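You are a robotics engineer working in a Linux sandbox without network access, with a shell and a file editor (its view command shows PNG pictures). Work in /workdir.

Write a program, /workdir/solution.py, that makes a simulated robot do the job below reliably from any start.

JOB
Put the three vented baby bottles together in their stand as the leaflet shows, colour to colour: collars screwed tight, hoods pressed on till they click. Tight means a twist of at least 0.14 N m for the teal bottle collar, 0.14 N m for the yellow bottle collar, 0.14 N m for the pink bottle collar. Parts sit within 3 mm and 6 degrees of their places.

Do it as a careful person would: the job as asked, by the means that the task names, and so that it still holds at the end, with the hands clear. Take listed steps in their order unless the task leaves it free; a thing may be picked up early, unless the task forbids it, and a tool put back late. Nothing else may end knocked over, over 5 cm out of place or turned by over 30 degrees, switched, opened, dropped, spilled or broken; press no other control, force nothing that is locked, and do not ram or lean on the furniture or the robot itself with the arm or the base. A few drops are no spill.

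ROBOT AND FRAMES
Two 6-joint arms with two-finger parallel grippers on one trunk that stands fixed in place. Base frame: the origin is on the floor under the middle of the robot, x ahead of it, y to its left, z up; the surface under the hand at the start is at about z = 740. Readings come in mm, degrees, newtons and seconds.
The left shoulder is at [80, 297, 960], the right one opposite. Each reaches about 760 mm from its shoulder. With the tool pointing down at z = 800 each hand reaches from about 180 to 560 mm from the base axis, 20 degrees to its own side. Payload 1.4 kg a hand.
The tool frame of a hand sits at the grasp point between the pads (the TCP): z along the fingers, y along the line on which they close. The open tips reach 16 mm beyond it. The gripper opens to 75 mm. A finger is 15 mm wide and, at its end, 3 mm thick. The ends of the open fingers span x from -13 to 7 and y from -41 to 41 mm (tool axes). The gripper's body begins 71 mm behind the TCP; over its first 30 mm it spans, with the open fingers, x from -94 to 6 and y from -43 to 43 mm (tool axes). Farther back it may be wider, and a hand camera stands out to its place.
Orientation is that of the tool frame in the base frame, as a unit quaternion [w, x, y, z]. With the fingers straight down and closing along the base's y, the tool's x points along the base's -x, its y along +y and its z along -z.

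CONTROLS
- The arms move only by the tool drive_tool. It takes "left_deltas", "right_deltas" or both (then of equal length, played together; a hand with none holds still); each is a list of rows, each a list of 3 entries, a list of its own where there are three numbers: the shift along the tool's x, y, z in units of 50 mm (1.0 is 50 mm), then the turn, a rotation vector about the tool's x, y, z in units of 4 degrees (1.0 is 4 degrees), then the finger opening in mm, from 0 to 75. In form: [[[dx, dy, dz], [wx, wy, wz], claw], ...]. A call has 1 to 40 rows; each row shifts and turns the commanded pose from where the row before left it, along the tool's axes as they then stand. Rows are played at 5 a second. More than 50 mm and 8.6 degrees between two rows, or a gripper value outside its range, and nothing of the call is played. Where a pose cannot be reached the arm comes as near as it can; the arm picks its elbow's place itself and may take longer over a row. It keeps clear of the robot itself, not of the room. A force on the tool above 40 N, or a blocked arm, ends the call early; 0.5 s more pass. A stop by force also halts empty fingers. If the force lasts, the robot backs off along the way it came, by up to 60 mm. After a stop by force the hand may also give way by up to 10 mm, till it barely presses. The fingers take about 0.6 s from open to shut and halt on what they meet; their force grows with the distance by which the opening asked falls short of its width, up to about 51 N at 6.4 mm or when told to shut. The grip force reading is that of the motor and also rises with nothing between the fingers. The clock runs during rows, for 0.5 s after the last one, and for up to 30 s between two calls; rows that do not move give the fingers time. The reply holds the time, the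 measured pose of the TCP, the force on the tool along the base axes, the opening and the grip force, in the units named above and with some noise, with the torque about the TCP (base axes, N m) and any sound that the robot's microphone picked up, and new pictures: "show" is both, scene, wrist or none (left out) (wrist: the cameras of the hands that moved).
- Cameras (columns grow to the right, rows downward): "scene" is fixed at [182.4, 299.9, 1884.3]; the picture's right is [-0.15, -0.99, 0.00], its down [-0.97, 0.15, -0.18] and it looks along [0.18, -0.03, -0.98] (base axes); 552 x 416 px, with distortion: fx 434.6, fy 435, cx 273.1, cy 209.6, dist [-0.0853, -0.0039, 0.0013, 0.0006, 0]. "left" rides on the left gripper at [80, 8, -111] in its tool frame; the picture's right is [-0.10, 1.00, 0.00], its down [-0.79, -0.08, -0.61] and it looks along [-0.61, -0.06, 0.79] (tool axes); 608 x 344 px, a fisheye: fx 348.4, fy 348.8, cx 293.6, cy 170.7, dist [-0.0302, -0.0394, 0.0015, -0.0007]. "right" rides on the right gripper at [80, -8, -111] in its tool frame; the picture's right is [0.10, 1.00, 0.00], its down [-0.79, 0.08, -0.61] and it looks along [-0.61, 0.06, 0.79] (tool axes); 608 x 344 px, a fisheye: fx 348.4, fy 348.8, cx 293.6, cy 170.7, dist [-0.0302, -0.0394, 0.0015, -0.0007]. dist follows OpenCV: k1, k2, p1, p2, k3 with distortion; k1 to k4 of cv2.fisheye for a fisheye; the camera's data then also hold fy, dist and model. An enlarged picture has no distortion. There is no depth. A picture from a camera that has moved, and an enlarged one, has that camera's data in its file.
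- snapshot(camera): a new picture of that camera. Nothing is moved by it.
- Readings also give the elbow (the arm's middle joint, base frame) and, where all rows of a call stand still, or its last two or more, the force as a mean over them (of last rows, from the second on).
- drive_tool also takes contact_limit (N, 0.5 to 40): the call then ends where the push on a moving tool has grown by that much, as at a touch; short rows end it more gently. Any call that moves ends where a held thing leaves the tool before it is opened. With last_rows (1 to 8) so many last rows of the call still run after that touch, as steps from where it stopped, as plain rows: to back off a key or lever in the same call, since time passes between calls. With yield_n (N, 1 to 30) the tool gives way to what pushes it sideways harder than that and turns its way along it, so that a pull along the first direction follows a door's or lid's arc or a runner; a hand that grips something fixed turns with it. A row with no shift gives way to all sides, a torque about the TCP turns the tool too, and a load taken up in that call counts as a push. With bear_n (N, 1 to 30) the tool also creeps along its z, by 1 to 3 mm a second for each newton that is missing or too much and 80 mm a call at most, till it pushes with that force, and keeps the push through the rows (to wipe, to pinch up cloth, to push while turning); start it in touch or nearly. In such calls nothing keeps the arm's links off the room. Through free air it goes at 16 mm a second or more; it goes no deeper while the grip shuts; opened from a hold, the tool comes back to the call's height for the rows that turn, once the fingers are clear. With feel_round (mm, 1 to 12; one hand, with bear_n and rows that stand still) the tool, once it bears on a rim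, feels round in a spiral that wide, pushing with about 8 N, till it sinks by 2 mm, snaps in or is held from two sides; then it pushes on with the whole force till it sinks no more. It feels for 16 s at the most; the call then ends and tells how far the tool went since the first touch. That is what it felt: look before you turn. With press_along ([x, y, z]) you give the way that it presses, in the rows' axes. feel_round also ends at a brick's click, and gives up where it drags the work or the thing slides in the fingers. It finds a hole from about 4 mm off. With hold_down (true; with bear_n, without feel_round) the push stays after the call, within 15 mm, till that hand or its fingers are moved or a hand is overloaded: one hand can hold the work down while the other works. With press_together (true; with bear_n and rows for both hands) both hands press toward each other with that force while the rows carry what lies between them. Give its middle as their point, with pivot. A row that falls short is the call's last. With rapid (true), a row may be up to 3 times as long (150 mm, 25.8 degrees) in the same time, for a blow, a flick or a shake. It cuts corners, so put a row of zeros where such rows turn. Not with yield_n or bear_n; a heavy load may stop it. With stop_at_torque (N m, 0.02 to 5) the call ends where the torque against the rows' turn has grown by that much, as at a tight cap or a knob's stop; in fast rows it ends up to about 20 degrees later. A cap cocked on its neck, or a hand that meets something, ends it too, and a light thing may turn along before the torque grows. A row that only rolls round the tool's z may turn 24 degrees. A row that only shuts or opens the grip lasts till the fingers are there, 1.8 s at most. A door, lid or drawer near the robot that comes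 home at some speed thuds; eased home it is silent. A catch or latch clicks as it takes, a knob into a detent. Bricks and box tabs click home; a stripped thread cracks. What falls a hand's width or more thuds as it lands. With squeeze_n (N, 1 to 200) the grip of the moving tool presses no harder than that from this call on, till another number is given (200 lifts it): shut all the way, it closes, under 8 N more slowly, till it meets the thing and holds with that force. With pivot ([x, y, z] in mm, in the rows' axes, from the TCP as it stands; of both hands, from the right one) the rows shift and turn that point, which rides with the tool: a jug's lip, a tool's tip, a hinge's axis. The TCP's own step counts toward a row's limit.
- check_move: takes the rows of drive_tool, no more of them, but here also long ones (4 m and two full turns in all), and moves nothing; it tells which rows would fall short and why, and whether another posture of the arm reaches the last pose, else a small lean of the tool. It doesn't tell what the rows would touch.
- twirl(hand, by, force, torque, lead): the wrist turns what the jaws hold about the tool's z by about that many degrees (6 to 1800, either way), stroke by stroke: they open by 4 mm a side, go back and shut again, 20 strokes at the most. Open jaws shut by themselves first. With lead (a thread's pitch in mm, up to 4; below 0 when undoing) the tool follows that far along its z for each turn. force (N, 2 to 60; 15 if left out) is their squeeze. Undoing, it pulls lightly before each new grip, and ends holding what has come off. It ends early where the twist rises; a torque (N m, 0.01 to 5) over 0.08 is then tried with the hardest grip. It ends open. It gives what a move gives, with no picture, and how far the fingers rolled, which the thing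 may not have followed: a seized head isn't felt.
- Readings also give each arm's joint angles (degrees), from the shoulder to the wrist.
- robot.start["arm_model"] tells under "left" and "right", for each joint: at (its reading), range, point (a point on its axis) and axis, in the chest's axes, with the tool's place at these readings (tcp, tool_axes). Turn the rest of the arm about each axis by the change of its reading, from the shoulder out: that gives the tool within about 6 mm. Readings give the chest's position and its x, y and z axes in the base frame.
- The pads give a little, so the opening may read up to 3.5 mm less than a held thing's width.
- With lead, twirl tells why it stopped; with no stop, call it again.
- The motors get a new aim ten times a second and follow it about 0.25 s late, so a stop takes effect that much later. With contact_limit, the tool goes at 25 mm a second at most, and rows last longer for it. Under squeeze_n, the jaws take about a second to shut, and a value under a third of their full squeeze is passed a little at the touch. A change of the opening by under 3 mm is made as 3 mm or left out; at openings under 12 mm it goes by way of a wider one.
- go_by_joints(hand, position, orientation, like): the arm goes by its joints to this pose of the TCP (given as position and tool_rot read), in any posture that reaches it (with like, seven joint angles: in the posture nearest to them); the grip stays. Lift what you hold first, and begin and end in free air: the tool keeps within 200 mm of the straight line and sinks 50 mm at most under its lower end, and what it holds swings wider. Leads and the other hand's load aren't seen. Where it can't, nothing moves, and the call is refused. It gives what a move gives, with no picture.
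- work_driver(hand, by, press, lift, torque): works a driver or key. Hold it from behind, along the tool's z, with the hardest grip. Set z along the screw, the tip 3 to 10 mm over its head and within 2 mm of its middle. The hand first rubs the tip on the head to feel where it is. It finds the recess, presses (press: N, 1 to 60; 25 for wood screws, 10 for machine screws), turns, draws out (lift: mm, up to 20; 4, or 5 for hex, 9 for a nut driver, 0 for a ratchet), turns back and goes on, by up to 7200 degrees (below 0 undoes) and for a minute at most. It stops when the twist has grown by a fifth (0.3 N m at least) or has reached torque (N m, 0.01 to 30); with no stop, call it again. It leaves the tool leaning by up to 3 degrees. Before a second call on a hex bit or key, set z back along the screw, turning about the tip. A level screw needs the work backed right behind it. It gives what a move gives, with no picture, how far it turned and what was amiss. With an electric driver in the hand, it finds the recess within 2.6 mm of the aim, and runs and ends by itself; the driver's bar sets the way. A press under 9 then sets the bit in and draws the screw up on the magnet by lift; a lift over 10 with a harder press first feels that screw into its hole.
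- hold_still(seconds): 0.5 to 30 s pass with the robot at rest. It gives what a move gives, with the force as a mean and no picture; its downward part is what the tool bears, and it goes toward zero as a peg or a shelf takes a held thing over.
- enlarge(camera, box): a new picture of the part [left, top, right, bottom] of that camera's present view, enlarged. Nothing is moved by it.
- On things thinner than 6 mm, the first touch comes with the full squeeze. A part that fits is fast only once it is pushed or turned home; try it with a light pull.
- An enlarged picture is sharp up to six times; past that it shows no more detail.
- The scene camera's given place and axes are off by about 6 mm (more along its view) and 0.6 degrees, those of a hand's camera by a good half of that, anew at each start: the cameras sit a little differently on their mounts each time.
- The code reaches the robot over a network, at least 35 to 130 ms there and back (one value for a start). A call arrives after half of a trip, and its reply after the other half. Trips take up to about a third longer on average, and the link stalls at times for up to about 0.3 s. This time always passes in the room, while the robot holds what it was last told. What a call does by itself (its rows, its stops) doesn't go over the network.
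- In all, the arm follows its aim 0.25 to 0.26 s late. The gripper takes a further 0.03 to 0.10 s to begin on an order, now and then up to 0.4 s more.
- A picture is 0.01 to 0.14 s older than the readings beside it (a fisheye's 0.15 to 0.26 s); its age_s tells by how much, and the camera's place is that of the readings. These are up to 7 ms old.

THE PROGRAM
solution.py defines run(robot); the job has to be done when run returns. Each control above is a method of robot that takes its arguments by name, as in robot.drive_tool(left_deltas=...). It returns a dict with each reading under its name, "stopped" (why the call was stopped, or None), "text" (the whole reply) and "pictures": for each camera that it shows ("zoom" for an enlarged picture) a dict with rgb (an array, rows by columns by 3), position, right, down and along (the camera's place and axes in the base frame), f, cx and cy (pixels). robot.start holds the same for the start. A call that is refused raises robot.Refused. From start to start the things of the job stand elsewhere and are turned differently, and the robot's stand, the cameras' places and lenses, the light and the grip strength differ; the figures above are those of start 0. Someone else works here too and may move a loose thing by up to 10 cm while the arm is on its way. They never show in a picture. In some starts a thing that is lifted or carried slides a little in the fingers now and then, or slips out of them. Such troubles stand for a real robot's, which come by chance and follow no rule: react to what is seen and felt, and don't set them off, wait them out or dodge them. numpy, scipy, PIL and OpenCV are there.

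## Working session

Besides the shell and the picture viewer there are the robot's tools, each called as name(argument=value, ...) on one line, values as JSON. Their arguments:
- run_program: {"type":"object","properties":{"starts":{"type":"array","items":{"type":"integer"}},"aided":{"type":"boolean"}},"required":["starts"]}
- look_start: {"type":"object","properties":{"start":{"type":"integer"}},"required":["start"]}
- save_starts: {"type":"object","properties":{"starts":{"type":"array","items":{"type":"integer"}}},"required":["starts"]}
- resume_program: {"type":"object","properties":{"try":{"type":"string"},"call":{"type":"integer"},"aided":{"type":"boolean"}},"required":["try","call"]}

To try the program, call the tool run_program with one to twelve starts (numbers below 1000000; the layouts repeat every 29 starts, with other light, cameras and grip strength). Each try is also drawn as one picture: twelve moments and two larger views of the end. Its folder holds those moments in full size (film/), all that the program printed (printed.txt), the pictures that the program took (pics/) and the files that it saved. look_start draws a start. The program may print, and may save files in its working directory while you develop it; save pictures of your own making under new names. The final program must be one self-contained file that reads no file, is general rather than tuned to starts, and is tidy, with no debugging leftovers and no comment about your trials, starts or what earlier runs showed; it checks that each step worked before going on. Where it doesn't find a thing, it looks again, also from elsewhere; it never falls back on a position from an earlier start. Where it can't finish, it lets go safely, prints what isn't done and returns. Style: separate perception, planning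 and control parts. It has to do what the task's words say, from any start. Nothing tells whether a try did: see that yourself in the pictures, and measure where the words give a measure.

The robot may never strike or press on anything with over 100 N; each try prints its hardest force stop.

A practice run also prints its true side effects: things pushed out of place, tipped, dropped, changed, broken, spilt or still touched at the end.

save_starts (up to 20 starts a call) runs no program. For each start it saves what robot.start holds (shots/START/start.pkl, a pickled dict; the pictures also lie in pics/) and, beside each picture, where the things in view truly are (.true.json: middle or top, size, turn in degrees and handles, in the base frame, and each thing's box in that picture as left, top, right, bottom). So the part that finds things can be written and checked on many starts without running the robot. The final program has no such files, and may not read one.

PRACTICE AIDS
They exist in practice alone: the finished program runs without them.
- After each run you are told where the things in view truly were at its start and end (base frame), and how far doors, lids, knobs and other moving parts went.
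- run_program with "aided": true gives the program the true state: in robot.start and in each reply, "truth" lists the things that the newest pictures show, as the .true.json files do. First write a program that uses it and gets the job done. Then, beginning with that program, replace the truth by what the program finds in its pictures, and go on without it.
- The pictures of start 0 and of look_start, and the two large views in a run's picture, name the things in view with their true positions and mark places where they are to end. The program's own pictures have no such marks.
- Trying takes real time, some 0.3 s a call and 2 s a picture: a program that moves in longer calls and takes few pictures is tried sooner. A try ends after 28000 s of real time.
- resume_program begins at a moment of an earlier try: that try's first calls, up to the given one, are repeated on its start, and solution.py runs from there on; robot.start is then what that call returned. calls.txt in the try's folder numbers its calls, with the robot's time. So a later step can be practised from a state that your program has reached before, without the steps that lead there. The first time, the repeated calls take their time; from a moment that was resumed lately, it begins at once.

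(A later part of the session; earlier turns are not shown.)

```bash
cd /workdir && cat src/d_atlas.py src/e_eyes.py
```

```text
# ======================================================================================
# Perception, part 3: one filter for the errors of arms and cameras and the parts' places.
# ======================================================================================

def besides(things, *excluded):
    return [thing for thing in things if thing not in excluded]


def register(view, bodies, screens, doubt, prior):
    """Corrects the pose of a view by the bodies in it; doubt is the angle by which they may seem off."""
    def all_edges(spacing):
        found = [Edges.of(view, body, besides(screens, body), spacing) for body in bodies]
        return Edges.joined([edges.only(edges.outline) for edges in found])

    if doubt > 0.35 * DEG:
        edges = all_edges(5)
        if len(edges) < 10:
            return
        edges = edges.only(np.unique(np.linspace(0, len(edges) - 1, 250).astype(int)))
        best, sweep = (0, view.axes), np.arange(-20, 21) * 0.4 * DEG
        sweep = sweep[np.abs(sweep) <= 3 * doubt]
        for roll in sweep[np.abs(np.arange(len(sweep)) - len(sweep) // 2) % 4 == 0]:
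            turns = np.array(list(itertools.product(sweep, sweep, [roll])))
            choices = view.axes @ Rotation.from_rotvec(turns).as_matrix()
            merits = edges.evidence(view, view.project_own((edges.points - view.eye) @ choices))
            best = max(best, (merits.max(), choices[merits.argmax()]), key=lambda choice: choice[0])
        view.axes = best[1]
    total = np.zeros(6)
    for reach in (10, 8, 6, 4, 3, 2) if doubt > 0.7 * DEG else (4, 2):
        edges = all_edges(6)
        if len(edges) < 10:
            return
        step, _ = robust_step(view.leverage(edges), *edges.match(view, reach), reach / 3, 4 * prior, -total)
        view.shift(step)
        total += step


class Atlas:
    """A Kalman filter over the scene camera's error, both arms' errors and the foot of every known part."""

    COLUMNS = {"scene": np.arange(6), "left": np.arange(6, 33), "right": np.arange(33, 60)}
    JITTER = np.diag(np.r_[np.full(3, 0.3), np.full(3, 0.1 * DEG)] ** 2)
    DRIFT = np.r_[np.array([0.03, 0.03, 0.03, 0.05, 0.05, 0.05]) * DEG, np.zeros(21)]

    def __init__(self):
        self.models = {side: ArmModel(side) for side in SIDES}
        self.state = np.r_[np.zeros(6), ArmModel.EXPECTED, ArmModel.EXPECTED]
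        self.covariance = np.diag(np.r_[7, 7, 9, np.full(3, 0.6 * DEG), ArmModel.SPREAD, ArmModel.SPREAD] ** 2)
        self.bodies = []

    def columns(self, body):
        return 60 + 3 * self.bodies.index(body) + np.arange(3)

    def add(self, body, spread=(30, 30, 0.3)):
        self.bodies.append(body)
        self.state = np.r_[self.state, body.foot]
        self.covariance = np.pad(self.covariance, (0, 3))
        self.loosen(body, spread)

    def remove(self, body):
        columns = self.columns(body)
        self.state = np.delete(self.state, columns)
        self.covariance = np.delete(np.delete(self.covariance, columns, 0), columns, 1)
        self.bodies.remove(body)

    def loosen(self, body, spread):
        columns = self.columns(body)
        self.covariance[columns, columns] += np.square(spread)

    def adopt(self, state, covariance):
        self.state, self.covariance = state, (covariance + covariance.T) / 2
        for side, model in self.models.items():
            model.errors = state[self.COLUMNS[side]]
        for body, foot in zip(self.bodies, state[60:].reshape(-1, 3)):
            body.foot = foot.copy()

    def learn_mount(self, side, picture, gap):
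        """Takes the hand camera's place on its gripper from the outline of the open fingers."""
        model, view, columns = self.models[side], View(picture), self.COLUMNS[side][ArmModel.MOUNT]
        view.eye, view.axes = model.mount()
        information = fit_mount(view, gap)
        seen = np.r_[view.eye - model.nominal_mount[0], turn_of(view.axes @ model.nominal_mount[1].T)]
        noise = 4 * np.linalg.inv(information + 1e-4 * np.eye(6)) + self.JITTER
        gain = self.covariance[:, columns] @ np.linalg.inv(self.covariance[np.ix_(columns, columns)] + noise)
        self.adopt(self.state + gain @ (seen - self.state[columns]), self.covariance - gain @ self.covariance[columns])

    def sight_lines(self, camera, bodies, state):
        """The bodies' middles in a camera's axes, and how they follow the state and the camera's pose."""
        columns = self.COLUMNS[camera.name]
        eye, axes = camera.pose(state[columns])
        nudged = [camera.pose(state[columns] + 1e-5 * e) for e in np.eye(len(columns))]
        by_errors = np.array([np.r_[e - eye, turn_of(a @ axes.T)] for e, a in nudged]).T / 1e-5
        rays = np.array([state[self.columns(body)] + body.middle() - body.foot - eye for body in bodies])
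        by_pose = np.vstack([axes.T @ np.hstack([-np.eye(3), np.cross(np.eye(3), ray)]) for ray in rays])
        by_state = np.zeros((len(by_pose), len(state)))
        by_state[:, columns] = by_pose @ by_errors
        for k, body in enumerate(bodies):
            by_state[3 * k:3 * k + 3, self.columns(body)] = axes.T
        return (rays @ axes).ravel(), by_state, by_pose, by_errors

    def landmarks(self, view):
        shown = [body for body in self.bodies if view.shows(view.project(body.middle()), -15)
                 and (body.middle() - view.eye) @ view.axes[:, 2] > 40]
        return sorted(shown, key=lambda body: np.linalg.norm(body.middle() - view.eye))

    def orient(self, view, camera, screens):
        """Finds the pose of a new view from the known parts in it."""
        columns, bodies = self.COLUMNS[camera.name], self.landmarks(view)[:12]
        if camera.name in SIDES:
            self.covariance[columns, columns] += self.DRIFT ** 2
        if bodies:
            rays, by_state, _, by_errors = self.sight_lines(camera, bodies, self.state)
            spreads = np.diag(by_state @ self.covariance @ by_state.T).reshape(-1, 3)[:, :2].mean(1)
            doubt = np.median(np.sqrt(spreads) / np.linalg.norm(rays.reshape(-1, 3), axis=1))
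            prior = by_errors @ self.covariance[np.ix_(columns, columns)] @ by_errors.T + 9 * self.JITTER
            register(view, bodies, screens, doubt, np.linalg.inv(prior))

    def learn(self, view, camera, screens, most=None, among=None):
        """Updates everything from an oriented view; returns the parts that it shows where they were thought."""
        fits = {body: Fit(view, body, besides(screens, body), sway=sway_of(body), reaches=(4, 2, 1.5))
                for body in self.landmarks(view)[:most] if among is None or body in among}
        bodies = [body for body, fit in fits.items() if fit.quality > 0.55 and fit.count >= 14]
        while bodies:
            seen = np.ravel([(fits[body].body.middle() - view.eye) @ view.axes for body in bodies])
            noise = block_diag(*(view.axes.T @ fits[body].scatter(view) @ view.axes for body in bodies))
            state = self.state
            for _ in range(2):
                rays, by_state, by_pose, _ = self.sight_lines(camera, bodies, state)
                surprise = seen - rays + by_state @ (state - self.state)
                weight = np.linalg.inv(by_state @ self.covariance @ by_state.T
                                       + by_pose @ self.JITTER @ by_pose.T + noise)
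                gain = self.covariance @ by_state.T @ weight
                state = self.state + gain @ surprise
            pulls = (weight @ surprise).reshape(-1, 3)
            oddness = [pull @ np.linalg.solve(weight[3 * k:3 * k + 3, 3 * k:3 * k + 3], pull)
                       for k, pull in enumerate(pulls)]
            if max(oddness) < 25:
                self.adopt(state, self.covariance - gain @ by_state @ self.covariance)
                break
            del bodies[int(np.argmax(oddness))]
        view.eye, view.axes = camera.pose(self.state[self.COLUMNS[camera.name]])
        return bodies


class SceneCamera:
    name = "scene"

    def __init__(self, view):
        self.eye, self.axes = view.eye, view.axes

    def pose(self, errors):
        return self.eye + errors[:3], turn(errors[3:]) @ self.axes


class HandCamera:
    def __init__(self, side, q, slack):
        self.name, self.q, self.slack, self.model = side, q, slack, ArmModel(side)

    def pose(self, errors):
        self.model.errors = errors
        return self.model.camera(self.q, self.slack)


# ======================================================================================
# Perception, part 4: taking pictures and keeping track of every part.
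# ======================================================================================

INVENTORY = [(kind, colour) for kind in ("well", "collar", "hood") for colour in COLOURS] \
    + [(kind, None) for kind in ("bottle", "vent", "teat")] * 3

Handling = collections.namedtuple("Handling", "grip width least squeeze seat entry narrow mouth slack capture")
Handling.__doc__ = """How a part is held and where it goes.

grip, width: the height at which it is pinched and its width there; least: the narrowest gap that still holds it;
squeeze: the force on it (N); seat: the height of its foot in the stand;
entry: how far above that it is clear of what lies below; narrow: how far above that the close fit begins;
mouth: the height on the part of the rim that enters that fit;
slack: how much too high it may seem and be home (a collar may hang on the teat's bulb till it is run down);
capture: from how far aside it slips home by itself when it is let go or pressed.
"""
HANDLING = {"bottle": Handling(64.0, 52.0, 35, 25, 8.0, 24.0, 22.0, 0.0, 5.0, 0),
            "vent": Handling(86.2, 14.0, 4, 15, 44.0, 72.0, 4.0, 68.0, 1.8, 0),
            "teat": Handling(10.5, 30.4, 16, 8, 118.0, 13.0, 2.5, 0.0, 1.8, 1.3),
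            "collar": Handling(9.5, 49.0, 35, 25, 109.0, 49.0, 8.0, 0.0, 6.2, 0),
            "capped": Handling(105.5, 49.0, 35, 35, 8.0, 24.0, 22.0, 0.0, 5.0, 0),
            "hood": Handling(13.0, 50.5, 35, 30, 120.0, 38.0, 3.0, 0.0, 2.0, 2.3)}
RESTS_ON = {"bottle": None, "vent": "bottle", "teat": "vent", "collar": "teat", "capped": None, "hood": "capped"}

DOUBTED = 0.5

Sighting = collections.namedtuple("Sighting", "misfit part")


def top_of(well):
    return well.stack[-1].kind if well.stack else None


def takes(well, part):
    """Whether a part is the one that goes into a well next."""
    return part.kind != "well" and part.colour in (None, well.colour) and RESTS_ON[part.kind] == top_of(well)


def misfit(part, seat, squeezed=False):
    """How badly a part sits on its seat; under 1 is good. In the fingers it may hover a little above it."""
    how = HANDLING[part.kind]
    above, aside = (part.at(how.mouth) - seat.at(how.mouth))[2], flat_distance(part.at(how.mouth), seat.foot)
    slack = 4.2 if squeezed and aside < how.capture else how.slack
    tilt = angle_between(part.axis, UP) / ((4.5 if squeezed else 3.8) * DEG)
    return max(above / slack, aside / (8.0 if how.narrow > 20 else 3.5), tilt)


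def pinched_at(held):
    """The height at which a part, given in the tool's frame, is between the fingertips."""
    return (PINCH - held.foot) @ held.axis


def nearer_to(seen, expected, height, eye, share, most):
    """A picture tells distance poorly: a part moved along its ray by a share of the way to its expected distance."""
    ray = unit(seen.at(height) - eye)
    return seen.moved(seen.foot + ray * np.clip(share * (expected.at(height) - seen.at(height)) @ ray, -most, most))


def at_likely_distance(seen, expected, height, eye):
    """A held part, moved along its ray to agree with how it was taken, give or take a slide downward."""
    ray, off = unit(seen.at(height) - eye), seen.at(height) - expected.at(height)
    weights, trust = np.array([0.8, 0.8, 2.0]) ** -2, 1.6 ** -2
    step = -(off * weights) @ ray / ((ray * weights) @ ray + trust)
    return seen.moved(seen.foot + step * ray) if (off + step * ray) ** 2 @ weights + trust * step ** 2 < 8 else seen


class Eyes:
    """Knows what is where: the loose parts and wells (in the atlas), what the wells hold, and the fixtures."""

    def __init__(self, robot, arms, atlas):
        self.robot, self.arms, self.atlas = robot, arms, atlas
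        self.stacks = {colour: [] for colour in COLOURS}
        self.inventory = list(INVENTORY)
        self.slabs, self.merits, self.confirmed = [], {}, []

    def known(self, kind, colour=None):
        """The loose parts or wells of a kind, the surest first."""
        bodies = [body for body in self.atlas.bodies if body.kind == kind and colour in (None, body.colour)]
        return sorted(bodies, key=lambda body: -self.merits[body])

    def well(self, colour):
        return next(iter(self.known("well", colour)), None)

    def held(self):
        return [arm.held.carried(*arm.pose()) for arm in self.arms.values() if arm.held]

    def stacked(self, least_merit=0):
        return [part for well in self.known("well") if self.merits[well] > least_merit for part in well.contents()]

    def lying_on(self, well):
        """Loose parts that have come to rest askew in a well or on what it holds."""
        return [body for body in self.atlas.bodies
                if body.kind != "well" and self.merits[body] > 1 and flat_distance(body.middle(), well.foot) < 22]

    def things(self):
        return self.atlas.bodies + self.stacked() + self.slabs

    def note(self, body, merit=1.0, spread=(30, 30, 0.3)):
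        if body.kind == "well":
            body.stack = self.stacks[body.colour]
        self.atlas.add(body, spread)
        self.merits[body] = merit

    def doubt(self, bodies):
        """Has these parts count as missing, so that the next views are searched for them."""
        self.merits.update({body: DOUBTED for body in bodies if body in self.merits})

    def forget(self, body):
        if body in self.merits:
            self.atlas.remove(body)
            del self.merits[body]

    def patterns(self, entries):
        return [Body(kind, colour, np.zeros(3), stack=self.stacks[colour] if kind == "well" else ())
                for kind, colour in dict.fromkeys(entries)]

    def missing(self):
        """Patterns of the parts that haven't been seen in one place at least twice."""
        present = [body for body in self.atlas.bodies if self.merits[body] > 1]
        present += [part for stack in self.stacks.values() for part in stack] + self.held()
        return self.patterns((kind, colour) for kind, colour in self.inventory if self.inventory.count((kind, colour))
                             > sum(body.kind == kind and colour in (None, body.colour) for body in present))

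    def unite(self, colour):
        """From now on a bottle and what is screwed onto it count as one part."""
        for entry in (("bottle", None), ("vent", None), ("teat", None), ("collar", colour)):
            self.inventory.remove(entry)
        self.inventory.append(("capped", colour))
        self.stacks[colour][:] = [Body("capped", colour, self.stacks[colour][0].foot)]

    def scene_view(self):
        """The scene camera's picture of the table, put together from enlarged tiles."""
        whole = View(self.robot.start["pictures"]["scene"])
        corners = whole.project(list(itertools.product((150, 480, 820), (-550, 100, 750), (TABLE, TABLE + 120))))
        low, high = np.maximum(corners.min(0), 0), np.minimum(corners.max(0), whole.size)
        cuts = [np.linspace(a, b, int((b - a) / 220) + 2) for a, b in zip(low, high)]
        boxes = [np.clip([left - 8, top - 8, right + 8, bottom + 8], 0, np.tile(whole.size, 2))
                 for left, right in zip(cuts[0], cuts[0][1:]) for top, bottom in zip(cuts[1], cuts[1][1:])]
        view = View(mosaic([self.robot.enlarge(camera="scene", box=box.astype(int).tolist())["pictures"]["zoom"]
                            for box in boxes]))
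        return view, SceneCamera(view)

    def hand_view(self, arm, calibrate):
        picture = self.robot.snapshot(camera=arm.side)["pictures"][arm.side]
        if calibrate:
            self.atlas.learn_mount(arm.side, picture, arm.gap)
        return View(picture), HandCamera(arm.side, arm.q, arm.slack)

    def look(self, arm=None, survey=False, toppled=False):
        """Takes a picture with a hand's camera or the scene's and brings the knowledge up to date by it."""
        view, camera = self.hand_view(arm, survey) if arm else self.scene_view()
        view.eye, view.axes = camera.pose(self.atlas.state[Atlas.COLUMNS[camera.name]])
        if arm:
            hide_fingers(view, *arm.pose(), arm.gap)
        self.atlas.orient(view, camera, self.things() + self.held())
        self.confirmed = self.review(view, camera, 10 if arm and not survey else 30)
        wanted = self.patterns(self.inventory) if survey else self.missing()
        if wanted:
            self.discover(view, camera, wanted, toppled)
        if toppled:
            self.search_seats(view)
        return view

    def review(self, view, camera, most):
        """Learns from the parts that are where they were, and forgets those where the bare table shows."""
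        screens = self.things() + self.held()
        confirmed = self.atlas.learn(view, camera, screens, most)
        for body in self.atlas.landmarks(view):
            others = besides(screens, body)
            if body in confirmed and not miscoloured(view, body, others):
                self.merits[body] += 1
                if body.kind == "bottle":
                    body.colour = band_colour(view, body, others) or body.colour
            elif body in confirmed or (colour_share(view, body, others, view.palette().maps["table"]) or 0) > 0.7:
                self.forget(body)
        return [body for body in confirmed if body in self.merits]

    def discover(self, view, camera, wanted, toppled):
        """Searches a view for parts; a find takes the place of a like part that wasn't confirmed in that spot."""
        doubtful = besides(self.atlas.landmarks(view), *self.confirmed)
        known = besides(self.atlas.bodies, *doubtful) + self.stacked(DOUBTED) + self.held()
        found, new = find_parts(Plan([view]), wanted, known, self.slabs, toppled), []
        for body, merit in found.items():
            rivals = [other for other in doubtful if other in self.merits and material(other) == material(body)
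                      and overlap_in(view, body, other)]
            if self.ruled_out(body, rivals):
                continue
            if body.kind == "bottle":
                body.colour = band_colour(view, body, known + besides(found, body))
            for rival in rivals:
                self.forget(rival)
                if rival.kind == body.kind and body.colour in (None, rival.colour):
                    rival.foot, rival.axis, body = body.foot, body.axis, rival
            self.note(body, merit, (30, 30, 0.3 if stands(body) else 2))
            new.append(body)
        if any(body.kind == "well" for body in new):  # the stand has moved, so its other wells have too
            for well in [well for well in self.known("well") if self.merits[well] == DOUBTED]:
                self.forget(well)
        self.confirmed += self.atlas.learn(view, camera, self.things() + self.held(), among=new)

    def ruled_out(self, find, rivals):
        """Whether a find is at odds with what is known: in a sure part's place, or a well far from the stand."""
        far = [well for well in self.known("well") if find.kind == "well" and flat_distance(well.foot, find.foot) > 200]
        return (any(self.merits[body] > 2.5 for body in rivals + far)
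                or any(clash(find, body) for body in besides(self.atlas.bodies, *rivals)))

    def screens(self, part):
        """All things but the one that stands for this part."""
        return [thing for thing in self.things() + self.held() if not (
            isinstance(thing, Body) and thing.kind == part.kind and np.allclose(thing.foot, part.foot, atol=9))]

    def locate(self, view, guess, sway=0.0, spread=(3, 3, 2), faint=False):
        """A close measurement of a part that is about where it is thought to be, or None if it doesn't show there.

        With faint, a weak outline will do where it has the right colour within.
        """
        others = self.screens(guess)
        near, far = (Fit(view, start, others, spread, sway) for start in (guess, confirm(view, guess, others)[1]))
        fit = far if far.quality > near.quality + 0.1 else near
        needed = 0.3 if faint and has_its_colour(view, fit.body, others) else 0.5
        return fit.body if fit.quality > needed and fit.count >= 25 else None

    def relocate(self, view, part, height):
        """A part between the open fingers, moved to where the view shows its point at this height."""
        shifts = np.array(list(itertools.product(np.arange(-6, 6.1, 2), repeat=3)))
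        fit = seek(view, part, self.screens(part), [np.zeros(3)], shifts, (3, 3, 3), height)
        if fit.quality < 0.55 or fit.count < 25:
            return part
        step = nearer_to(fit.body, part, height, view.eye, 0.5, 1.5).at(height) - part.at(height)
        return part.moved(part.foot + step)

    def seat(self, view, well, part):
        """Where a part belongs in a well, going by the bottle under it where the view shows that."""
        base = well.contents()[0] if well.stack and part.kind not in ("bottle", "capped") else well
        seen = self.locate(view, base, spread=(1.5, 1.5, 1)) or base
        return part.moved(seen.at(HANDLING[part.kind].seat - (base.foot - well.foot)[2]), UP)

    def find_on_seat(self, view, seat):
        """The part that is on a seat, askew or not, or None."""
        others = self.screens(seat)
        turns = [np.zeros(3)] + [tilt * DEG * heading(k * 45 * DEG) for tilt in (9, 18) for k in range(8)]
        shifts = np.array(list(itertools.product((-4, -2, 0, 2, 4), (-4, -2, 0, 2, 4), np.arange(-4, 13, 1.5))))
        fit = seek(view, seat, others, turns, shifts, (2, 2, 3), HANDLING[seat.kind].mouth)
        needed = 0.55 if has_its_colour(view, fit.body, others) else 0.75
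        return fit.body if fit.quality > needed and fit.count >= 25 else None

    def audit(self, view, well):
        """The top part in a well as a view shows it and how badly it sits, or None if it doesn't show."""
        seat = self.seat(view, well, well.stack[-1])
        seen = self.find_on_seat(view, seat)
        if seen is None:
            return None
        seen = nearer_to(seen, seat, HANDLING[seat.kind].mouth, view.eye, 1, 2.8)
        return Sighting(misfit(seen, seat), seen)

    def collar_height(self, view, well):
        """How high over the well's foot a view shows the collar's foot; infinite if it doesn't show."""
        bottle, *_, collar = well.contents()
        bottle, collar = self.locate(view, bottle), self.locate(view, collar.moved(collar.at(-3)), 2 * DEG)
        return well.stack[0].foot[2] + (collar.foot - bottle.foot)[2] if bottle and collar else np.inf

    def search_seats(self, view):
        """Notes as loose any missing part that has dropped onto its seat."""
        for well, part in itertools.product(self.known("well"), self.missing()):
            if takes(well, part):
                seen = self.find_on_seat(view, self.seat(view, well, part))
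                if seen and not any(body.kind == seen.kind and clash(body, seen) for body in self.atlas.bodies):
                    self.note(seen, 0.9, (2, 2, 2))

    def refit_held(self, view, arm):
        """Measures how a part sits in the fingers, where it may have slid or swung; tells whether it shows there."""
        tcp, axes = arm.pose()
        across, give = axes[:, 1], max(1 - arm.gap / HANDLING["teat"].width, 0) * (arm.held.kind == "teat")

        def around(held):
            part, slides = held.carried(tcp, axes), itertools.product(np.arange(-24, 6.1, 1.2), (-4, -2, 0, 2, 4))
            return seek(view, part, self.things(), np.arange(-50, 51, 5)[:, None] * DEG * across,
                        np.array(list(slides)) @ [part.axis, np.cross(across, part.axis)], (1, 1, 2),
                        pinched_at(held), np.eye(3) - give * np.outer(across, across))

        fit = around(arm.held)
        if fit.quality < 0.6 and arm.held is not arm.taken:
            fit = max(fit, around(arm.taken), key=lambda choice: choice.quality + 0.1 * (choice is fit))
        if fit.quality > 0.5:
            seen = at_likely_distance(fit.body, arm.taken.carried(tcp, axes), pinched_at(arm.held), view.eye)
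            arm.held = seen.within(tcp, axes)
        return fit.quality > 0.33
```

```bash
cd /workdir && cat src/f_planning.py
```

```text
# ======================================================================================
# Planning: how to hold each part, which arm takes it, and the ways between the things.
# ======================================================================================

class Setback(Exception):
    """A step did not work out; the job looks again and retries it."""


LEANS = np.array([-30, -20, -10, 0, 8, 15, 22, 28, 34, 40, 45, 49, 52, 55, 64]) * DEG
SIDE_LEANS = np.array([-150, -135, -120, -105, -90, -75, -60, -45, 78, 90, 105, 120, 135, 150]) * DEG
APPROACH = 75.0
HEADROOM = 14.0
PARKED = {"left": np.array([65, -35, 130, 70, 0, 0]) * DEG, "right": np.array([-12, -35, 130, 70, 0, 0]) * DEG}
WAITING = {"left": np.array([25, -12, 108, 72, 0, 0]) * DEG, "right": np.array([-5, -12, 108, 72, 0, 0]) * DEG}
LOOKOUTS = {"left": np.array([(-20, -10, 110, 76, 0, -20), (-32, 10, 82, 76, -10, -40), (-10, 20, 70, 70, 0, -15),
                              (-8, 10, 82, 76, 0, -40), (2, 20, 72, 76, 10, 5), (20, 18, 80, 62, 0, -40)]) * DEG,
            "right": np.array([(40, -10, 102, 76, 0, 40), (30, 20, 72, 76, -10, 0), (0, 10, 90, 70, 0, -40),
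                               (-10, -10, 110, 76, 10, -20)]) * DEG}

Move = collections.namedtuple("Move", "cost side part held spot")
Move.__doc__ = "An arm takes a part so that it sits as held in the tool's frame; spot is a stopover, if any."


def opening_for(place):
    """How far the fingers open round a part at a place; round an upright vent, wider than its flange."""
    return 54.0 if place.kind == "vent" and place.axis[2] > 0.9 else HANDLING[place.kind].width + 18


def in_hand(part, lean, height=None):
    """A part in the frame of the tool that pinches it with this lean against its axis."""
    axis = UP @ tool_axes(0, lean)
    height = height or HANDLING[part.kind].grip + 2.2 * ramp(lean ** 2, 0, (50 * DEG) ** 2)
    return part.moved(PINCH - axis * height, axis)


def holds(part):
    """The ways to hold a part that serve to set it into its place."""
    return [in_hand(part, lean) for lean in LEANS]


def flat_holds(part):
    """Ways to fetch a part from afar. The flatter the hand lies, the higher it pinches a squat part."""
    grip = HANDLING[part.kind].grip
    lowest, highest = {"teat": (14, 18), "collar": (13, 17), "hood": (17, 27)}.get(part.kind, (grip, grip))
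    return [in_hand(part, *way) for way in np.linspace((54 * DEG, lowest), (61 * DEG, highest), 8)]


def side_holds(part):
    """More ways to hold a part, which only serve to lay it down elsewhere; a vent may be taken by its tube."""
    if part.kind != "vent":
        return [in_hand(part, lean, HANDLING[part.kind].grip) for lean in SIDE_LEANS]
    return [in_hand(part, lean * DEG) for lean in (-42, 78, 88, 97)] + [
        in_hand(part, lean, height) for lean in SIDE_LEANS if not -50 * DEG < lean < 85 * DEG for height in (36, 17)]


def ways_to_lie(part):
    return [resting(part, part.middle()[:2], OTHER_TILTS[part.kind][0] * DEG, yaw * DEG) for yaw in range(0, 360, 45)]


def ways_to_tip(part):
    """Places on the rim of its foot from which a squat part that is let go falls upright."""
    yaws = range(-90, 91, 45) if part.kind in ("teat", "collar", "hood") else ()
    return [resting(part, part.foot[:2], 30 * DEG, yaw * DEG) for yaw in yaws]


def comes_to_stand(place):
    return place.axis[2] > 0.8


def centred(held):
    """A part in the tool's frame, once the closing fingers have brought it square and to their middle."""
    height, axis = pinched_at(held), unit(held.axis * [1, 0, 1])
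    return held.moved(held.at(height) * [1, 0, 1] - height * axis, axis)


def carrying(held, place, axes, spins=0.0):
    """The tool's pose nearest to these axes that has the held part at a place, then spun round the part's axis."""
    frame = place.axes()
    axes = frame @ rot_z(spins) @ frame.T @ swing(axes @ held.axis, place.axis) @ axes
    return place.foot - axes @ held.foot, axes


def way_out(place, axes):
    """The shift that takes a part clear of the table, of what it sits in or of what it lies under."""
    if place.kind == "vent" and abs(place.axis[2]) < 0.9:
        return HEADROOM * UP - axes[..., 2] * [90, 90, 8]
    if place.foot[2] < TABLE + 4 or place.axis[2] < 0.9:
        return HEADROOM * UP - 20 * axes[..., 2]
    return (HEADROOM + HANDLING[place.kind].entry) * UP


def filled(corners, spacing):
    """Points on all lines between the corners of a convex body."""
    share = np.linspace(0, 1, 40)[:, None, None, None]
    points = (corners[:, None] * share + corners * (1 - share)).reshape(-1, 3)
    return points[np.unique(np.round(points / spacing), axis=0, return_index=True)[1]]


def box(low, high):
    return np.array(list(itertools.product(*zip(low, high))), float)


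@functools.lru_cache(maxsize=None)
def hand_points(side, opening):
    """Points on the fingers, the gripper's body and its camera, in the tool's frame."""
    finger = np.vstack([filled(piece, spacing) for piece, spacing in zip(FINGER_PIECES, (3, 9, 22))])
    fingers = [(finger + [0, opening / 2, 0]) * [1, sign, 1] for sign in (-1, 1)]
    body = filled(box((-74, -30, -230), (-14, 30, -90)), 30)
    bracket = np.linspace((0, 0, -125), (87, -8 * SIDES[side], -124), 10)
    camera = bracket[-1] + filled(box([-12] * 3, [12] * 3), 12) @ rot_y(38 * DEG)
    return np.vstack([*fingers, body, camera, bracket])


WRIST_POINTS = np.vstack([filled(box((25, -30, -30), (92, 30, 30)), 20),
                          filled(box((-34, -38, 40), (34, 38, 108)), 30)])


def strain(q):
    """How awkward postures are: near a joint's limit, with the wrist far round or the elbow almost straight."""
    margin = freedom(q)
    cost = (8 * DEG / np.maximum(margin, DEG)) ** 2 + (q[..., 4] / (45 * DEG)) ** 2 + (q[..., 5] / (110 * DEG)) ** 2
    cost += (np.maximum(58 * DEG - q[..., 2], 0) / (10 * DEG)) ** 2
    return np.where(margin > 2.5 * DEG, cost, np.inf)


class Terrain:
    """How high things stand over each spot of the table, grown by several margins."""

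    CELL, CORNER, SIZE = 2.0, np.array([60.0, -700.0]), np.array([440, 780])
    MARGINS = np.array([0, 2, 4, 7, 11, 16, 24])
    PENALTIES = np.array([300, 50, 16, 6, 2.2, 0.8, 0.25, 0])

    def __init__(self, points, wall):
        heights = np.zeros(self.SIZE, np.float32)
        np.maximum.at(heights, self.cells(points), points[:, 2])
        x, y = self.CORNER[:, None, None] + self.CELL * np.indices(self.SIZE)
        heights[(x < 165) & (np.abs(y) < 425)] = 895
        heights[np.hypot(x - 60, np.abs(y) - 300) < 62] = 1010
        heights[(y < wall) | (x > 900) | (x > 790) & (y < -280)] = 1200
        discs = (cv2.getStructuringElement(cv2.MORPH_ELLIPSE, (m // 2 * 2 + 1,) * 2) for m in self.MARGINS)
        self.levels = np.dstack([cv2.dilate(heights, disc) + m for disc, m in zip(discs, self.MARGINS.tolist())])

    def cells(self, points):
        index = np.clip(((points[..., :2] - self.CORNER) / self.CELL + 0.5).astype(int), 0, self.SIZE - 1)
        return index[..., 0], index[..., 1]

    def crowding(self, points, table_weights=1.0):
        """A cost for each set of points that grows as it nears something."""
        kept = (points[..., 2:] > self.levels[self.cells(points)]).all(-2).sum(-1)
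        over_table = np.searchsorted(self.MARGINS, ((points[..., 2] - TABLE + 3) * table_weights - 3).min(-1))
        return self.PENALTIES[np.minimum(kept, over_table)]

    def cost(self, cloud, tcps, axes):
        """The crowding of points in a tool's frame at some poses; the fingertips may brush the table."""
        return self.crowding(tcps[..., None, :] + cloud @ axes.swapaxes(-1, -2), 1 + 11 * ramp(cloud[:, 2], -30, 0))

    def arm_cost(self, side, cloud, q, tcps, axes):
        """The same with the housings of the wrist's motors and the other hand in its parking place."""
        wrists = tcps - axes @ WRIST_TO_TCP
        housings = wrists[..., None, :] + WRIST_POINTS @ link_axes(np.nan_to_num(q)).swapaxes(-1, -2)
        other_hand = forward(OTHER_SIDE[side], PARKED[OTHER_SIDE[side]])[0]
        apart = np.linalg.norm((np.array([tcps, wrists]) - other_hand)[..., :2], axis=-1).min(0)
        return np.maximum(self.cost(cloud, tcps, axes), self.crowding(housings)) + 300 * ramp(-apart, -250, -150) ** 2

    def sight_cost(self, eyes, point):
        """A cost for each eye whose line of sight to a point is cut."""
        lines = point + unit(eyes - point)[..., None, :] * np.arange(45, 260, 6)[:, None]
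        return np.minimum(self.crowding(lines, 9.0), 20) / 4


class Planner:
    """Chooses grips, stopovers and routes from what the eyes know."""

    RAISE, UNFOLD = np.array([(0, -1, 0, 0.8, 0, 0), (0, 0, -1, 0.8, 0, 0)]) * DEG
    LIFTS = np.array([(0, 0), (4, 0), (9, 0), (15, 0), (23, 0), (5, 8), (10, 18), (14, 32)])
    SPINS = np.arange(360, 0, -6) * DEG
    DIRECT, AWKWARD, HOPELESS = 22.0, 70.0, 200.0

    def __init__(self, eyes, arms):
        self.eyes, self.arms, self.wall = eyes, arms, WALL
        self.failed_grips = []

    def reluctance(self, side, held):
        """A cost for an arm, and more so for a grip, that has failed several times since the job last got on."""
        alike = [angle_between(held.axis, failed.axis) < 10 * DEG
                 for failed_side, failed in self.failed_grips if (failed_side, failed.kind) == (side, held.kind)]
        return 8 * max(sum(alike) - 1, 0) + 4 * max(len(alike) - 3, 0)

    def terrain(self, without=None, more=()):
        """The terrain of all things but a part itself and those on one plumb line with it."""
        bodies = self.eyes.atlas.bodies + self.eyes.stacked()
        self.wall = min([self.wall] + [body.foot[1] - 110 for body in bodies if self.eyes.merits.get(body, 0) > 2])
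        ring = heading(np.arange(0, 360, 3) * DEG)
        plates = [well.at(8) + radius * ring for well in self.eyes.known("well") for radius in (36, 45)]
        bodies = [body for body in bodies if without is None or flat_distance(body.middle(), without.middle()) > 12]
        return Terrain(np.vstack([np.zeros((1, 3)), *plates, *more]
                                 + [thing.points(2.5) for thing in bodies + self.eyes.slabs]), self.wall)

    def cloud(self, arm):
        hand = hand_points(arm.side, round(arm.gap))
        return np.vstack([hand, arm.held.points(8)]) if arm.held else hand

    def spin_costs(self, side, held, place, terrain, approach=True, lift=True):
        """The cost of holding a part at a place at each spin, with the empty hand's approach and the lift out."""
        model, cloud = self.arms[side].model, hand_points(side, opening_for(place))
        tcps, axes = carrying(held, place, np.eye(3), self.SPINS)
        poses = np.array([tcps + way_out(place, axes)] * lift
                         + [tcps - k * APPROACH * axes[..., 2] for k in ((0, 0.4, 1) if approach else (0,))])
        q = model.joints(poses, axes)
        costs = strain(q).max(0)
        fit = np.isfinite(costs)
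        if fit.any():
            costs[fit] += terrain.arm_cost(side, cloud, q[:, fit], poses[:, fit], axes[fit]).max(0)
            costs[fit] += terrain.sight_cost(poses[-1, fit] + axes[fit] @ model.mount()[0], place.at(pinched_at(held)))
            if abs(place.axis[2]) < 0.9:
                costs[fit] += terrain.cost(held.points(8), poses[0, fit], axes[fit])
        return costs, axes

    def stance(self, side, held, place, terrain=None):
        """The least cost of having a held part at a place, and the tool's axes for it."""
        costs, axes = self.spin_costs(side, held, place, terrain or self.terrain(place))
        return costs.min(), axes[costs.argmin()]

    def grips(self, place, terrain=None, ways=holds):
        """For each arm and each way to hold it, the cost of having a part at this place."""
        terrain = terrain or self.terrain(place)
        return np.array([[self.stance(side, held, place, terrain)[0] for held in ways(place)] for side in SIDES])

    def seatings(self, seat):
        """The same for a seat. Leaning far out, a camera can't tell distance and a wrist can't press hard;
        leaning back, the part hides its seat."""
        steep = {"teat": (34, 50), "collar": (34, 50), "hood": (38, 58)}.get(seat.kind, (42, 75))
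        return self.grips(seat) + 30 * ramp(LEANS / DEG, *steep) + 30 * ramp(-LEANS / DEG, 3, 28)

    def move(self, part, costs, spot=None, ways=holds):
        """The best of the grips that have these costs."""
        costs = costs + (((LEANS - 12 * DEG) / (25 * DEG)) ** 2 if ways is holds else 5)
        costs += [[self.reluctance(side, held) for held in ways(part)] for side in SIDES]
        arm, way = np.unravel_index(costs.argmin(), costs.shape)
        return Move(costs.min(), list(SIDES)[arm], part, ways(part)[way], spot)

    def free_spots(self, part, terrain, count):
        """Upright places for a part on free table, the roomiest and most central first."""
        spots = np.array(list(itertools.product(range(270, 531, 20), range(-240, 461, 20), [TABLE])))
        costs = np.hypot(spots[:, 0] - 370, spots[:, 1] * 0.6) / 50
        for radius, height, weight in ((28, 1, 1), (50, 1, 0.01), (75, 50, 0.01), (110, 60, 0.005)):
            disc = np.vstack([heading(np.arange(24) * 15 * DEG) * radius * k for k in (1, 0.5)])
            costs += weight * terrain.crowding(spots[:, None] + disc + height * UP, 99.0)
        chosen = []
        for spot in spots[np.argsort(costs)]:
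            if len(chosen) < count and all(flat_distance(spot, other.foot) > 45 for other in chosen):
                chosen.append(part.moved(spot, UP))
        return chosen

    def best_move(self, errands):
        """The best first move for any of the errands (part, seat, added cost) and its seat; by stopovers if need be."""
        grips, seatings, tips = map(functools.lru_cache(maxsize=None), (self.grips, self.seatings, ways_to_tip))
        choices = [(self.move(part, grips(part) + seatings(seat) + extra), seat) for part, seat, extra in errands]
        part, seat, extra = min(errands, key=lambda each: grips(each[0]).min() + seatings(each[1]).min() + each[2])
        terrain = self.terrain(part)

        def best():
            return min(choices, key=lambda choice: choice[0].cost)

        def onward(spot):
            return self.move(spot, grips(spot, terrain, holds) + seatings(seat)).cost + extra + 6

        def shift(start, goal, rest, ways):
            return self.move(start, grips(start, terrain, ways) + grips(goal, terrain, ways) + rest, goal, ways)

        def ways_up(start, spot):
            tipped = itertools.product(() if comes_to_stand(start) else tips(spot), (holds, side_holds))
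            return [shift(start, spot, onward(spot), ways) for ways in (holds, flat_holds)] + [
                shift(start, goal, onward(spot) + 6, ways) for goal, ways in tipped]

        for spot in self.free_spots(part, terrain, 6 if stands(part) else 3) if best()[0].cost > self.DIRECT else ():
            choices += [(move, seat) for move in ways_up(part, spot)]
        for spot in self.free_spots(part, terrain, 3) if best()[0].cost > self.AWKWARD else ():
            for laid in ways_to_lie(spot):
                rest = min(onward(laid), *(move.cost + 15 for move in ways_up(laid, spot))) + 15
                choices += [(shift(part, laid, rest, ways), seat) for ways in (holds, side_holds)]
        return best()

    def stopover(self, arm):
        """A place on the table for the part in an arm's hand: upright if that can be done."""
        terrain = self.terrain()
        spots = self.free_spots(arm.held, terrain, 14)
        places = [(spot, 0) for spot in spots] + [(place, 50) for place in ways_to_lie(spots[0])]
        places += [(place, 8) for spot in spots[:3] for place in ways_to_tip(spot)]
        return min(places, key=lambda each: self.stance(arm.side, arm.held, each[0], terrain)[0] + each[1])[0]

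    def can_seat(self, arm, seat):
        """Whether an arm can set its part on a seat as it holds it, or about as well as any grip could."""
        cost = self.stance(arm.side, arm.held, seat)[0]
        return cost < self.AWKWARD or cost < min(self.grips(seat).min() + self.DIRECT, self.HOPELESS)

    def stroke(self, side, held, place, terrain, approach):
        """The widest clockwise turn round a part's axis: its cost, the tool's axes at its start, and its angle."""
        costs, axes = self.spin_costs(side, held, place, terrain, approach=False, lift=False)
        ends = 0.3 * self.spin_costs(side, held, place, terrain, lift=False)[0] if approach else costs
        best = (np.inf, axes[0], 0)
        for steps in (25, 20, 16, 13, 10, 8, 6, 4):
            all_along = [np.roll(costs, -k) for k in range(steps + 1)]
            worst = np.max(all_along + [ends, np.minimum(np.roll(ends, -steps), 20)], axis=0) + 60 / steps
            best = min(best, (worst.min(), axes[worst.argmin()], steps * 6 * DEG), key=lambda choice: choice[0])
        return best

    def screwing(self, collar):
        """The arm, the grip, the first axes and the angle of the strokes that run a collar down in the stand."""
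        terrain, choices = self.terrain(collar), []
        for side, lean in itertools.product(SIDES, LEANS[LEANS > 0]):
            held = in_hand(collar, lean)
            cost, axes, angle = self.stroke(side, held, collar, terrain, approach=True)
            cost += ((lean - 14 * DEG) / (15 * DEG)) ** 2 + self.reluctance(side, held)
            choices.append((cost, side, held, axes, angle))
        best = min(choices, key=lambda choice: choice[0])
        if best[0] > self.HOPELESS:
            raise Setback(f"no way to turn the {collar}")
        return best[1:]

    def meeting(self, arm, helper):
        """Where an arm holds a bottle out: the place, the arm's axes and stroke, and its helper's grip and axes."""
        terrain, choices, s = self.terrain(), [], SIDES[arm.side]
        held = in_hand(arm.held, 90 * DEG, 32)
        for x, y, z, bearing, tilt in itertools.product((340, 390), (20, 70), (900, 940, 980), (55, 80), (50, 65)):
            axis = UP * np.cos(tilt * DEG) - heading(s * bearing * DEG) * np.sin(tilt * DEG)
            place = arm.held.moved(np.array([x, -s * y, z]) - axis * HANDLING["capped"].grip, axis)
            cost, axes, angle = self.stroke(arm.side, arm.held, place, terrain, approach=False)
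            costs, helper_axes = self.spin_costs(helper.side, held, place, terrain)
            cost += costs.min() + 3 * terrain.crowding(place.points(8) - 12 * UP) + z / 60
            choices.append((cost, place, axes, angle, held, helper_axes[costs.argmin()]))
        return min(choices, key=lambda choice: choice[0])[1:]

    def vantages(self, arm, body, near):
        """Postures near a given one from which a hand's camera sees a part from several sides, the best first."""
        point = body.at(0.7 * body.shape.height)
        bearing = np.arctan2(*(point - arm_base(arm.side))[1::-1])
        turns, leans, aside, far = np.array(list(itertools.product(
            np.arange(-60, 61, 20) * DEG, np.arange(-25, 46, 14) * DEG, (-0.36, 0.36) if arm.held else (0,),
            (260, 320, 400)))).T
        axes = tool_axes(bearing + turns, leans)
        rays = np.einsum("nij,nj->ni", axes, unit(np.c_[np.full(len(far), -0.42), aside, np.ones(len(far))]))
        eyes = point - far[:, None] * rays
        tcps = eyes - axes @ arm.model.mount()[0]
        q, terrain, chosen = arm.model.joints(tcps, axes), self.terrain(), []
        costs = (strain(q) + np.nan_to_num(np.abs(q - near).max(1)) + leans ** 2 + far / 80
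                 + np.maximum(900 - tcps[:, 2], 0) / 8 + 2 * self.terrain(body).sight_cost(eyes, point)
                 + 3 * terrain.arm_cost(arm.side, self.cloud(arm), q, tcps - 15 * UP, axes))
        while len(chosen) < 3 and costs.min() < 100:
            chosen.append(q[costs.argmin()])
            costs = costs + 30 * ramp(rays @ rays[costs.argmin()], np.cos(35 * DEG), 1)
        return chosen

    def above(self, q):
        """Postures above a given one, reached by the shoulder and, where it is well bent, by the elbow too."""
        return q + self.LIFTS @ [self.RAISE, self.UNFOLD * ramp(q[2], 55 * DEG, 105 * DEG)]

    def route(self, arm, goal, more=()):
        """A path of joint angles to a goal that rises over whatever is in the way."""
        if not freedom(goal) > 0:
            raise Setback("a place is out of reach")
        paths = []
        for first, last in itertools.product(self.above(arm.q), self.above(goal)):
            corners = np.clip([arm.q, first, last, goal], JOINT_LOW, JOINT_HIGH)
            legs = np.vstack([np.linspace(a, b, n) for a, b, n in zip(corners, corners[1:], (6, 24, 6))])
            paths.append(np.vstack([(legs[:-2] + legs[1:-1] + legs[2:]) / 3, goal]))
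        tcps, axes = arm.model.tool(np.array(paths))
        crowding = self.terrain(more=more).arm_cost(arm.side, self.cloud(arm), np.array(paths), tcps - 10 * UP, axes)
        steps = sum(np.linalg.norm(np.diff(track, axis=1, prepend=track[:, :1]), axis=2)
                    for track in (tcps, 60 * axes[..., 2]))
        return paths[(steps * (1 + 6 * crowding)).sum(1).argmin()]
```

```bash
cd /workdir && sed -n 1,270p src/h_job.py
```

```text
# ======================================================================================
# Control, part 2: the skills. Each checks its outcome and raises Setback if it failed.
# ======================================================================================

class Hands:
    RUN_DOWN = 570 * DEG
    SCREW_PUSH = 11.0
    TIGHT = 0.55
    SCREWED_SEAT = 104.0
    TRIES_WITH_GRIP = 2

    def __init__(self, rig, eyes, planner):
        self.rig, self.arms, self.eyes, self.planner = rig, rig.arms, eyes, planner
        self.last_handled, self.last_grip, self.tries_with_grip = None, None, 0

    def other(self, arm):
        return self.arms[OTHER_SIDE[arm.side]]

    def nearest(self, part):
        return self.arms["left" if part.foot[1] > 0 else "right"]

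    def go(self, arm, goal, more=()):
        arm.travel(self.planner.route(arm, goal, more), free=True)

    def park(self, arm):
        goal = (WAITING if arm.held else PARKED)[arm.side]
        if np.abs(arm.q - goal).max() > 5 * DEG:
            self.go(arm, goal)

    def use(self, side):
        """An arm, with the other one out of its way; if the two block each other, this one backs off first."""
        arm = self.arms[side]
        try:
            self.park(self.other(arm))
        except Setback:
            self.park(arm)
            self.park(self.other(arm))
        return arm

    def inspect(self, arm, landmark, near):
        """Makes sure from well above that a loose part or the stand is still where it was, or finds it close by."""
        self.last_handled = arm, landmark
        group = self.eyes.known("well") if landmark.kind == "well" else [landmark]
        for q in self.planner.vantages(arm, landmark, near):
            self.go(arm, q)
            view = self.eyes.look(arm, toppled=not stands(landmark))
            if arm.held:
                self.eyes.refit_held(view, arm)
            if landmark not in self.eyes.merits:
                break
            if set(group) & set(self.eyes.confirmed):
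                return
            self.eyes.doubt(group)
        for body in group:
            self.eyes.forget(body)
        raise Setback(f"the {landmark} is not where it was")

    def reach_for(self, arm, part, held, axes):
        """Brings the open fingers round a part; returns the part as measured on the way."""
        tcp, axes = carrying(held, part, axes)
        arm.grip(opening_for(part))
        self.go(arm, arm.model.joints(tcp - APPROACH * axes[:, 2], axes))
        self.eyes.doubt([part])
        seen = self.eyes.locate(self.eyes.look(arm, toppled=not stands(part)), part, sway_of(part), faint=True)
        if seen is None:
            self.eyes.forget(part)
            raise Setback(f"the {part} is not to be seen in front of the hand")
        tcp, axes = carrying(held, seen, axes)
        arm.glide(tcp + 1.5 * UP, axes)
        arm.settle(PINCH, tcp + axes @ PINCH, 1.8, 1.5)
        in_tool = seen.within(*arm.pose())
        view = self.eyes.look(arm, toppled=not stands(part))
        seen = self.eyes.relocate(view, in_tool.carried(*arm.pose()), pinched_at(held))
        arm.settle(PINCH, seen.at(pinched_at(held)), 3.0, 2.8)
        return seen

    def close_on(self, arm, part):
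        how = HANDLING[part.kind]
        arm.grip(how.width + 7)
        arm.grip(0, how.squeeze)
        if not self.grips(arm, part):
            raise Setback(f"the fingers missed the {part} and stopped {arm.gap:.0f} mm apart")

    def grips(self, arm, part):
        return arm.claw == 0 and HANDLING[part.kind].least < arm.gap < HANDLING[part.kind].width + 5

    def leave(self, arm, part):
        """Opens the fingers and draws them back along themselves."""
        arm.grip(opening_for(part))
        arm.held = None
        tcp, axes = arm.pose()
        arm.glide(tcp - APPROACH * axes[:, 2] + 2 * UP, axes)

    def pick(self, move, well=None):
        """Picks up a loose part, or the top one out of a well."""
        self.last_grip = move.side, move.held
        arm, part = self.use(move.side), move.part
        _, axes = self.planner.stance(arm.side, move.held, part)
        self.inspect(arm, well or part, arm.model.joints(*carrying(move.held, part, axes)))
        part = well.contents()[-1] if well else part
        if part.colour != move.held.colour:
            raise Setback(f"the {move.held} has turned out to be {part.colour}")
        cost, axes = self.planner.stance(arm.side, move.held, part)
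        if cost > min(move.cost + Planner.DIRECT, Planner.HOPELESS):
            raise Setback(f"the {part} needs another grip")
        seen = self.reach_for(arm, part, move.held, axes)
        self.close_on(arm, part)
        tcp, axes = arm.pose()
        arm.held = arm.taken = centred(seen.within(tcp, axes))
        self.tries_with_grip = 0
        if well:
            well.stack.pop()
        self.eyes.forget(part)
        arm.glide(tcp + way_out(part, axes), axes)
        return arm

    def put_down(self, arm, spot):
        """Stands the held part on the table."""
        _, axes = self.planner.stance(arm.side, arm.held, spot)
        for height in (70, 14):
            tcp, axes = carrying(arm.held, spot.moved(spot.foot + height * UP), axes)
            if height == 70:
                self.go(arm, arm.model.joints(tcp, axes))
            else:
                arm.glide(tcp, axes)
            self.eyes.refit_held(self.eyes.look(arm), arm)
        arm.glide(*carrying(arm.held, spot.moved(spot.foot - 2.5 * UP), axes), pace=5)
        xy = arm.where(arm.held.foot)[:2]
        part = spot.moved(np.r_[xy, TABLE], UP) if comes_to_stand(spot) else spot.moved(np.r_[xy, spot.foot[2]])
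        self.last_handled = arm, part
        self.leave(arm, part)
        self.eyes.note(part, 3, (2, 2, 0.3) if stands(spot) else (4, 4, 0.3))

    def sight_seat(self, arm, well):
        """Measures the held part and, if the picture has room for it, its seat; returns the seat."""
        view = self.eyes.look(arm)
        if not (self.grips(arm, arm.held) and self.eyes.refit_held(view, arm)):
            raise Setback(f"the {arm.held} is not to be seen in the fingers")
        if well not in self.eyes.merits:
            raise Setback(f"the {well} is not where it was")
        return self.eyes.seat(view, well, arm.held)

    def insert(self, arm, well):
        """Sets the held part into a well, or onto what the well holds."""
        self.tries_with_grip += 1
        how = HANDLING[arm.held.kind]
        seat = arm.held.moved(well.at(how.seat), UP)
        _, axes = self.planner.stance(arm.side, arm.held, seat)
        self.inspect(arm, well, arm.model.joints(*carrying(arm.held, seat, axes)))
        seat = seat.moved(well.at(how.seat))
        tcp, axes = carrying(arm.held, seat, self.planner.stance(arm.side, arm.held, seat)[1])
        self.go(arm, arm.model.joints(tcp + way_out(seat, axes), axes))
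        self.sight_seat(arm, well)
        if self.rig.thudded:
            raise Setback("something has fallen")
        self.rig.heard = ""
        for beyond, hover in ((0, 9), (-0.5, 14), (-1.5, 14)):
            home, short = self.lower(arm, well, axes, beyond, hover)
            if seat.kind == "hood":
                home = "snap" in self.rig.heard or home and self.press_home(arm)
            if home or short > how.narrow + 6:
                break
        if not home and (seat.kind == "hood" or short > max(5.5, how.slack + 2)):
            self.withdraw(arm, well, seat)
            raise Setback(f"the {seat} doesn't go home")
        well.stack.append(seat.moved(how.seat * UP))
        self.last_handled = arm, seat
        self.leave(arm, seat)
        self.eyes.atlas.loosen(well, (1, 1, 0))
        if seat.kind != "hood":
            self.check_seated(arm, well)

    def withdraw(self, arm, well, seat):
        """Lifts a part that has jammed, to be gripped anew, and makes sure of what was under it."""
        self.tries_with_grip = self.TRIES_WITH_GRIP
        tcp, axes = arm.pose()
        arm.glide(tcp + way_out(seat, axes), axes, pace=6)
        if well.stack:
            self.check_seated(arm, well)

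    def lower(self, arm, well, axes, beyond, hover):
        """Lines the held part up, hovering over its seat or a little beyond, and lets it down.

        Tells whether it is home, and by how much it has stopped short.
        """
        how, aside = HANDLING[arm.held.kind], beyond * unit(axes[:, 0] * [-1, -1, 0])
        arm.glide(*carrying(arm.held, arm.held.moved(well.at(how.seat + how.narrow + hover), UP), axes), pace=8)
        for _ in range(2):
            mouth = self.sight_seat(arm, well).at(how.mouth) + aside
            if not arm.settle(arm.held.at(how.mouth), mouth + how.narrow * UP, 1.5 if how.narrow > 20 else 0.7):
                break
        if how.narrow > 20:
            arm.sink(arm.held.foot, mouth[2] + how.narrow - 5)
            arm.glide(*carrying(arm.held, arm.held.moved(mouth - 3 * UP, UP), axes), pace=6)
        else:
            arm.sink(arm.held.at(how.mouth), mouth[2] - 4)
        seat = self.sight_seat(arm, well)
        part = arm.held.carried(*arm.pose())
        return misfit(part, seat, squeezed=True) < 1, (part.at(how.mouth) - seat.at(how.mouth))[2]

    def press_home(self, arm):
        """Pushes the held hood down harder and harder until it clicks."""
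        q = arm.q
        arm.grip(0, 42)
        with contextlib.suppress(Setback):
            for force in (12, 18, 23, 27, 31, 34):
                arm.follow([q, q], push=[force - 3, force])
                if "snap" in self.rig.heard:
                    break
            arm.follow([arm.q] * 3, push=[0.6 * force, 0.25 * force, 0])
        return "snap" in self.rig.heard

    def views_of(self, arm, part):
        """Looks at a part from where the hand is and then, as long as more is asked for, from other sides."""
        yield self.eyes.look(arm)
        for q in self.planner.vantages(arm, part, arm.q):
            self.go(arm, q)
            yield self.eyes.look(arm)

    def check_seated(self, arm, well):
        """Looks whether the top part in a well sits as it should; if in doubt, from other sides too."""
        part, sightings = well.contents()[-1], []
        for count, view in enumerate(self.views_of(arm, part)):
            sightings += filter(None, [self.eyes.audit(view, well)])
            if len(sightings) == 3 or count == 0 and sightings and sightings[0].misfit < 0.65:
                break
        sightings.sort(key=lambda sighting: sighting.misfit)
        if not sightings or np.median([sighting.misfit for sighting in sightings]) > 1:
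            well.stack.pop()
            self.last_handled = arm, part
            if sightings:
                self.eyes.note(sightings[len(sightings) // 2].part, 3, (2, 2, 2))
            elif well.stack:
                self.check_seated(arm, well)
            raise Setback(f"the {part} doesn't sit right")

    def check_stand(self):
        """After a fall: makes sure of the parts that only rest on the bottles."""
        for well in self.eyes.known("well"):
            if top_of(well) in ("vent", "teat", "collar"):
                self.check_seated(self.use(self.nearest(well).side), well)
        self.rig.thudded = False

    def run_down(self, well):
        """Screws a collar down its bottle's neck in the stand, stroke by stroke."""
        collar = well.contents()[-1]
        side, held, axes, stroke = self.planner.screwing(collar)
        self.last_grip = side, held
        arm = self.use(side)
        self.inspect(arm, well, arm.model.joints(*carrying(held, collar, axes)))
        collar = self.reach_for(arm, well.contents()[-1], held, axes)
        top, bottom = collar.at(HANDLING["collar"].grip), well.at(self.SCREWED_SEAT + HANDLING["collar"].grip)
        top[2] = min(top[2], bottom[2] + 6)
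        strokes = int(np.ceil(self.RUN_DOWN / stroke))
        for k in range(strokes):
            self.close_on(arm, collar)
            centre = np.r_[top[:2], max(top[2] - 5 * k / strokes, bottom[2])]
            arm.orbit(centre, UP, stroke, self.SCREW_PUSH, 5 / strokes, axes)
            arm.follow([arm.q] * 2)
            if k + 1 < strokes:
                arm.grip(opening_for(collar))
                centre[2] = max(centre[2] - 5 / strokes, bottom[2])
                arm.orbit(centre, UP, -stroke, start=rot_z(-stroke) @ axes)
                arm.settle(PINCH, centre, 2.0, 2.0)
        self.leave(arm, collar)
        heights = (self.eyes.collar_height(view, well) for view in self.views_of(arm, collar))
        if not any(height < self.SCREWED_SEAT + 2.5 for height in heights):
            raise Setback(f"the {collar} hasn't gone down its thread")
```

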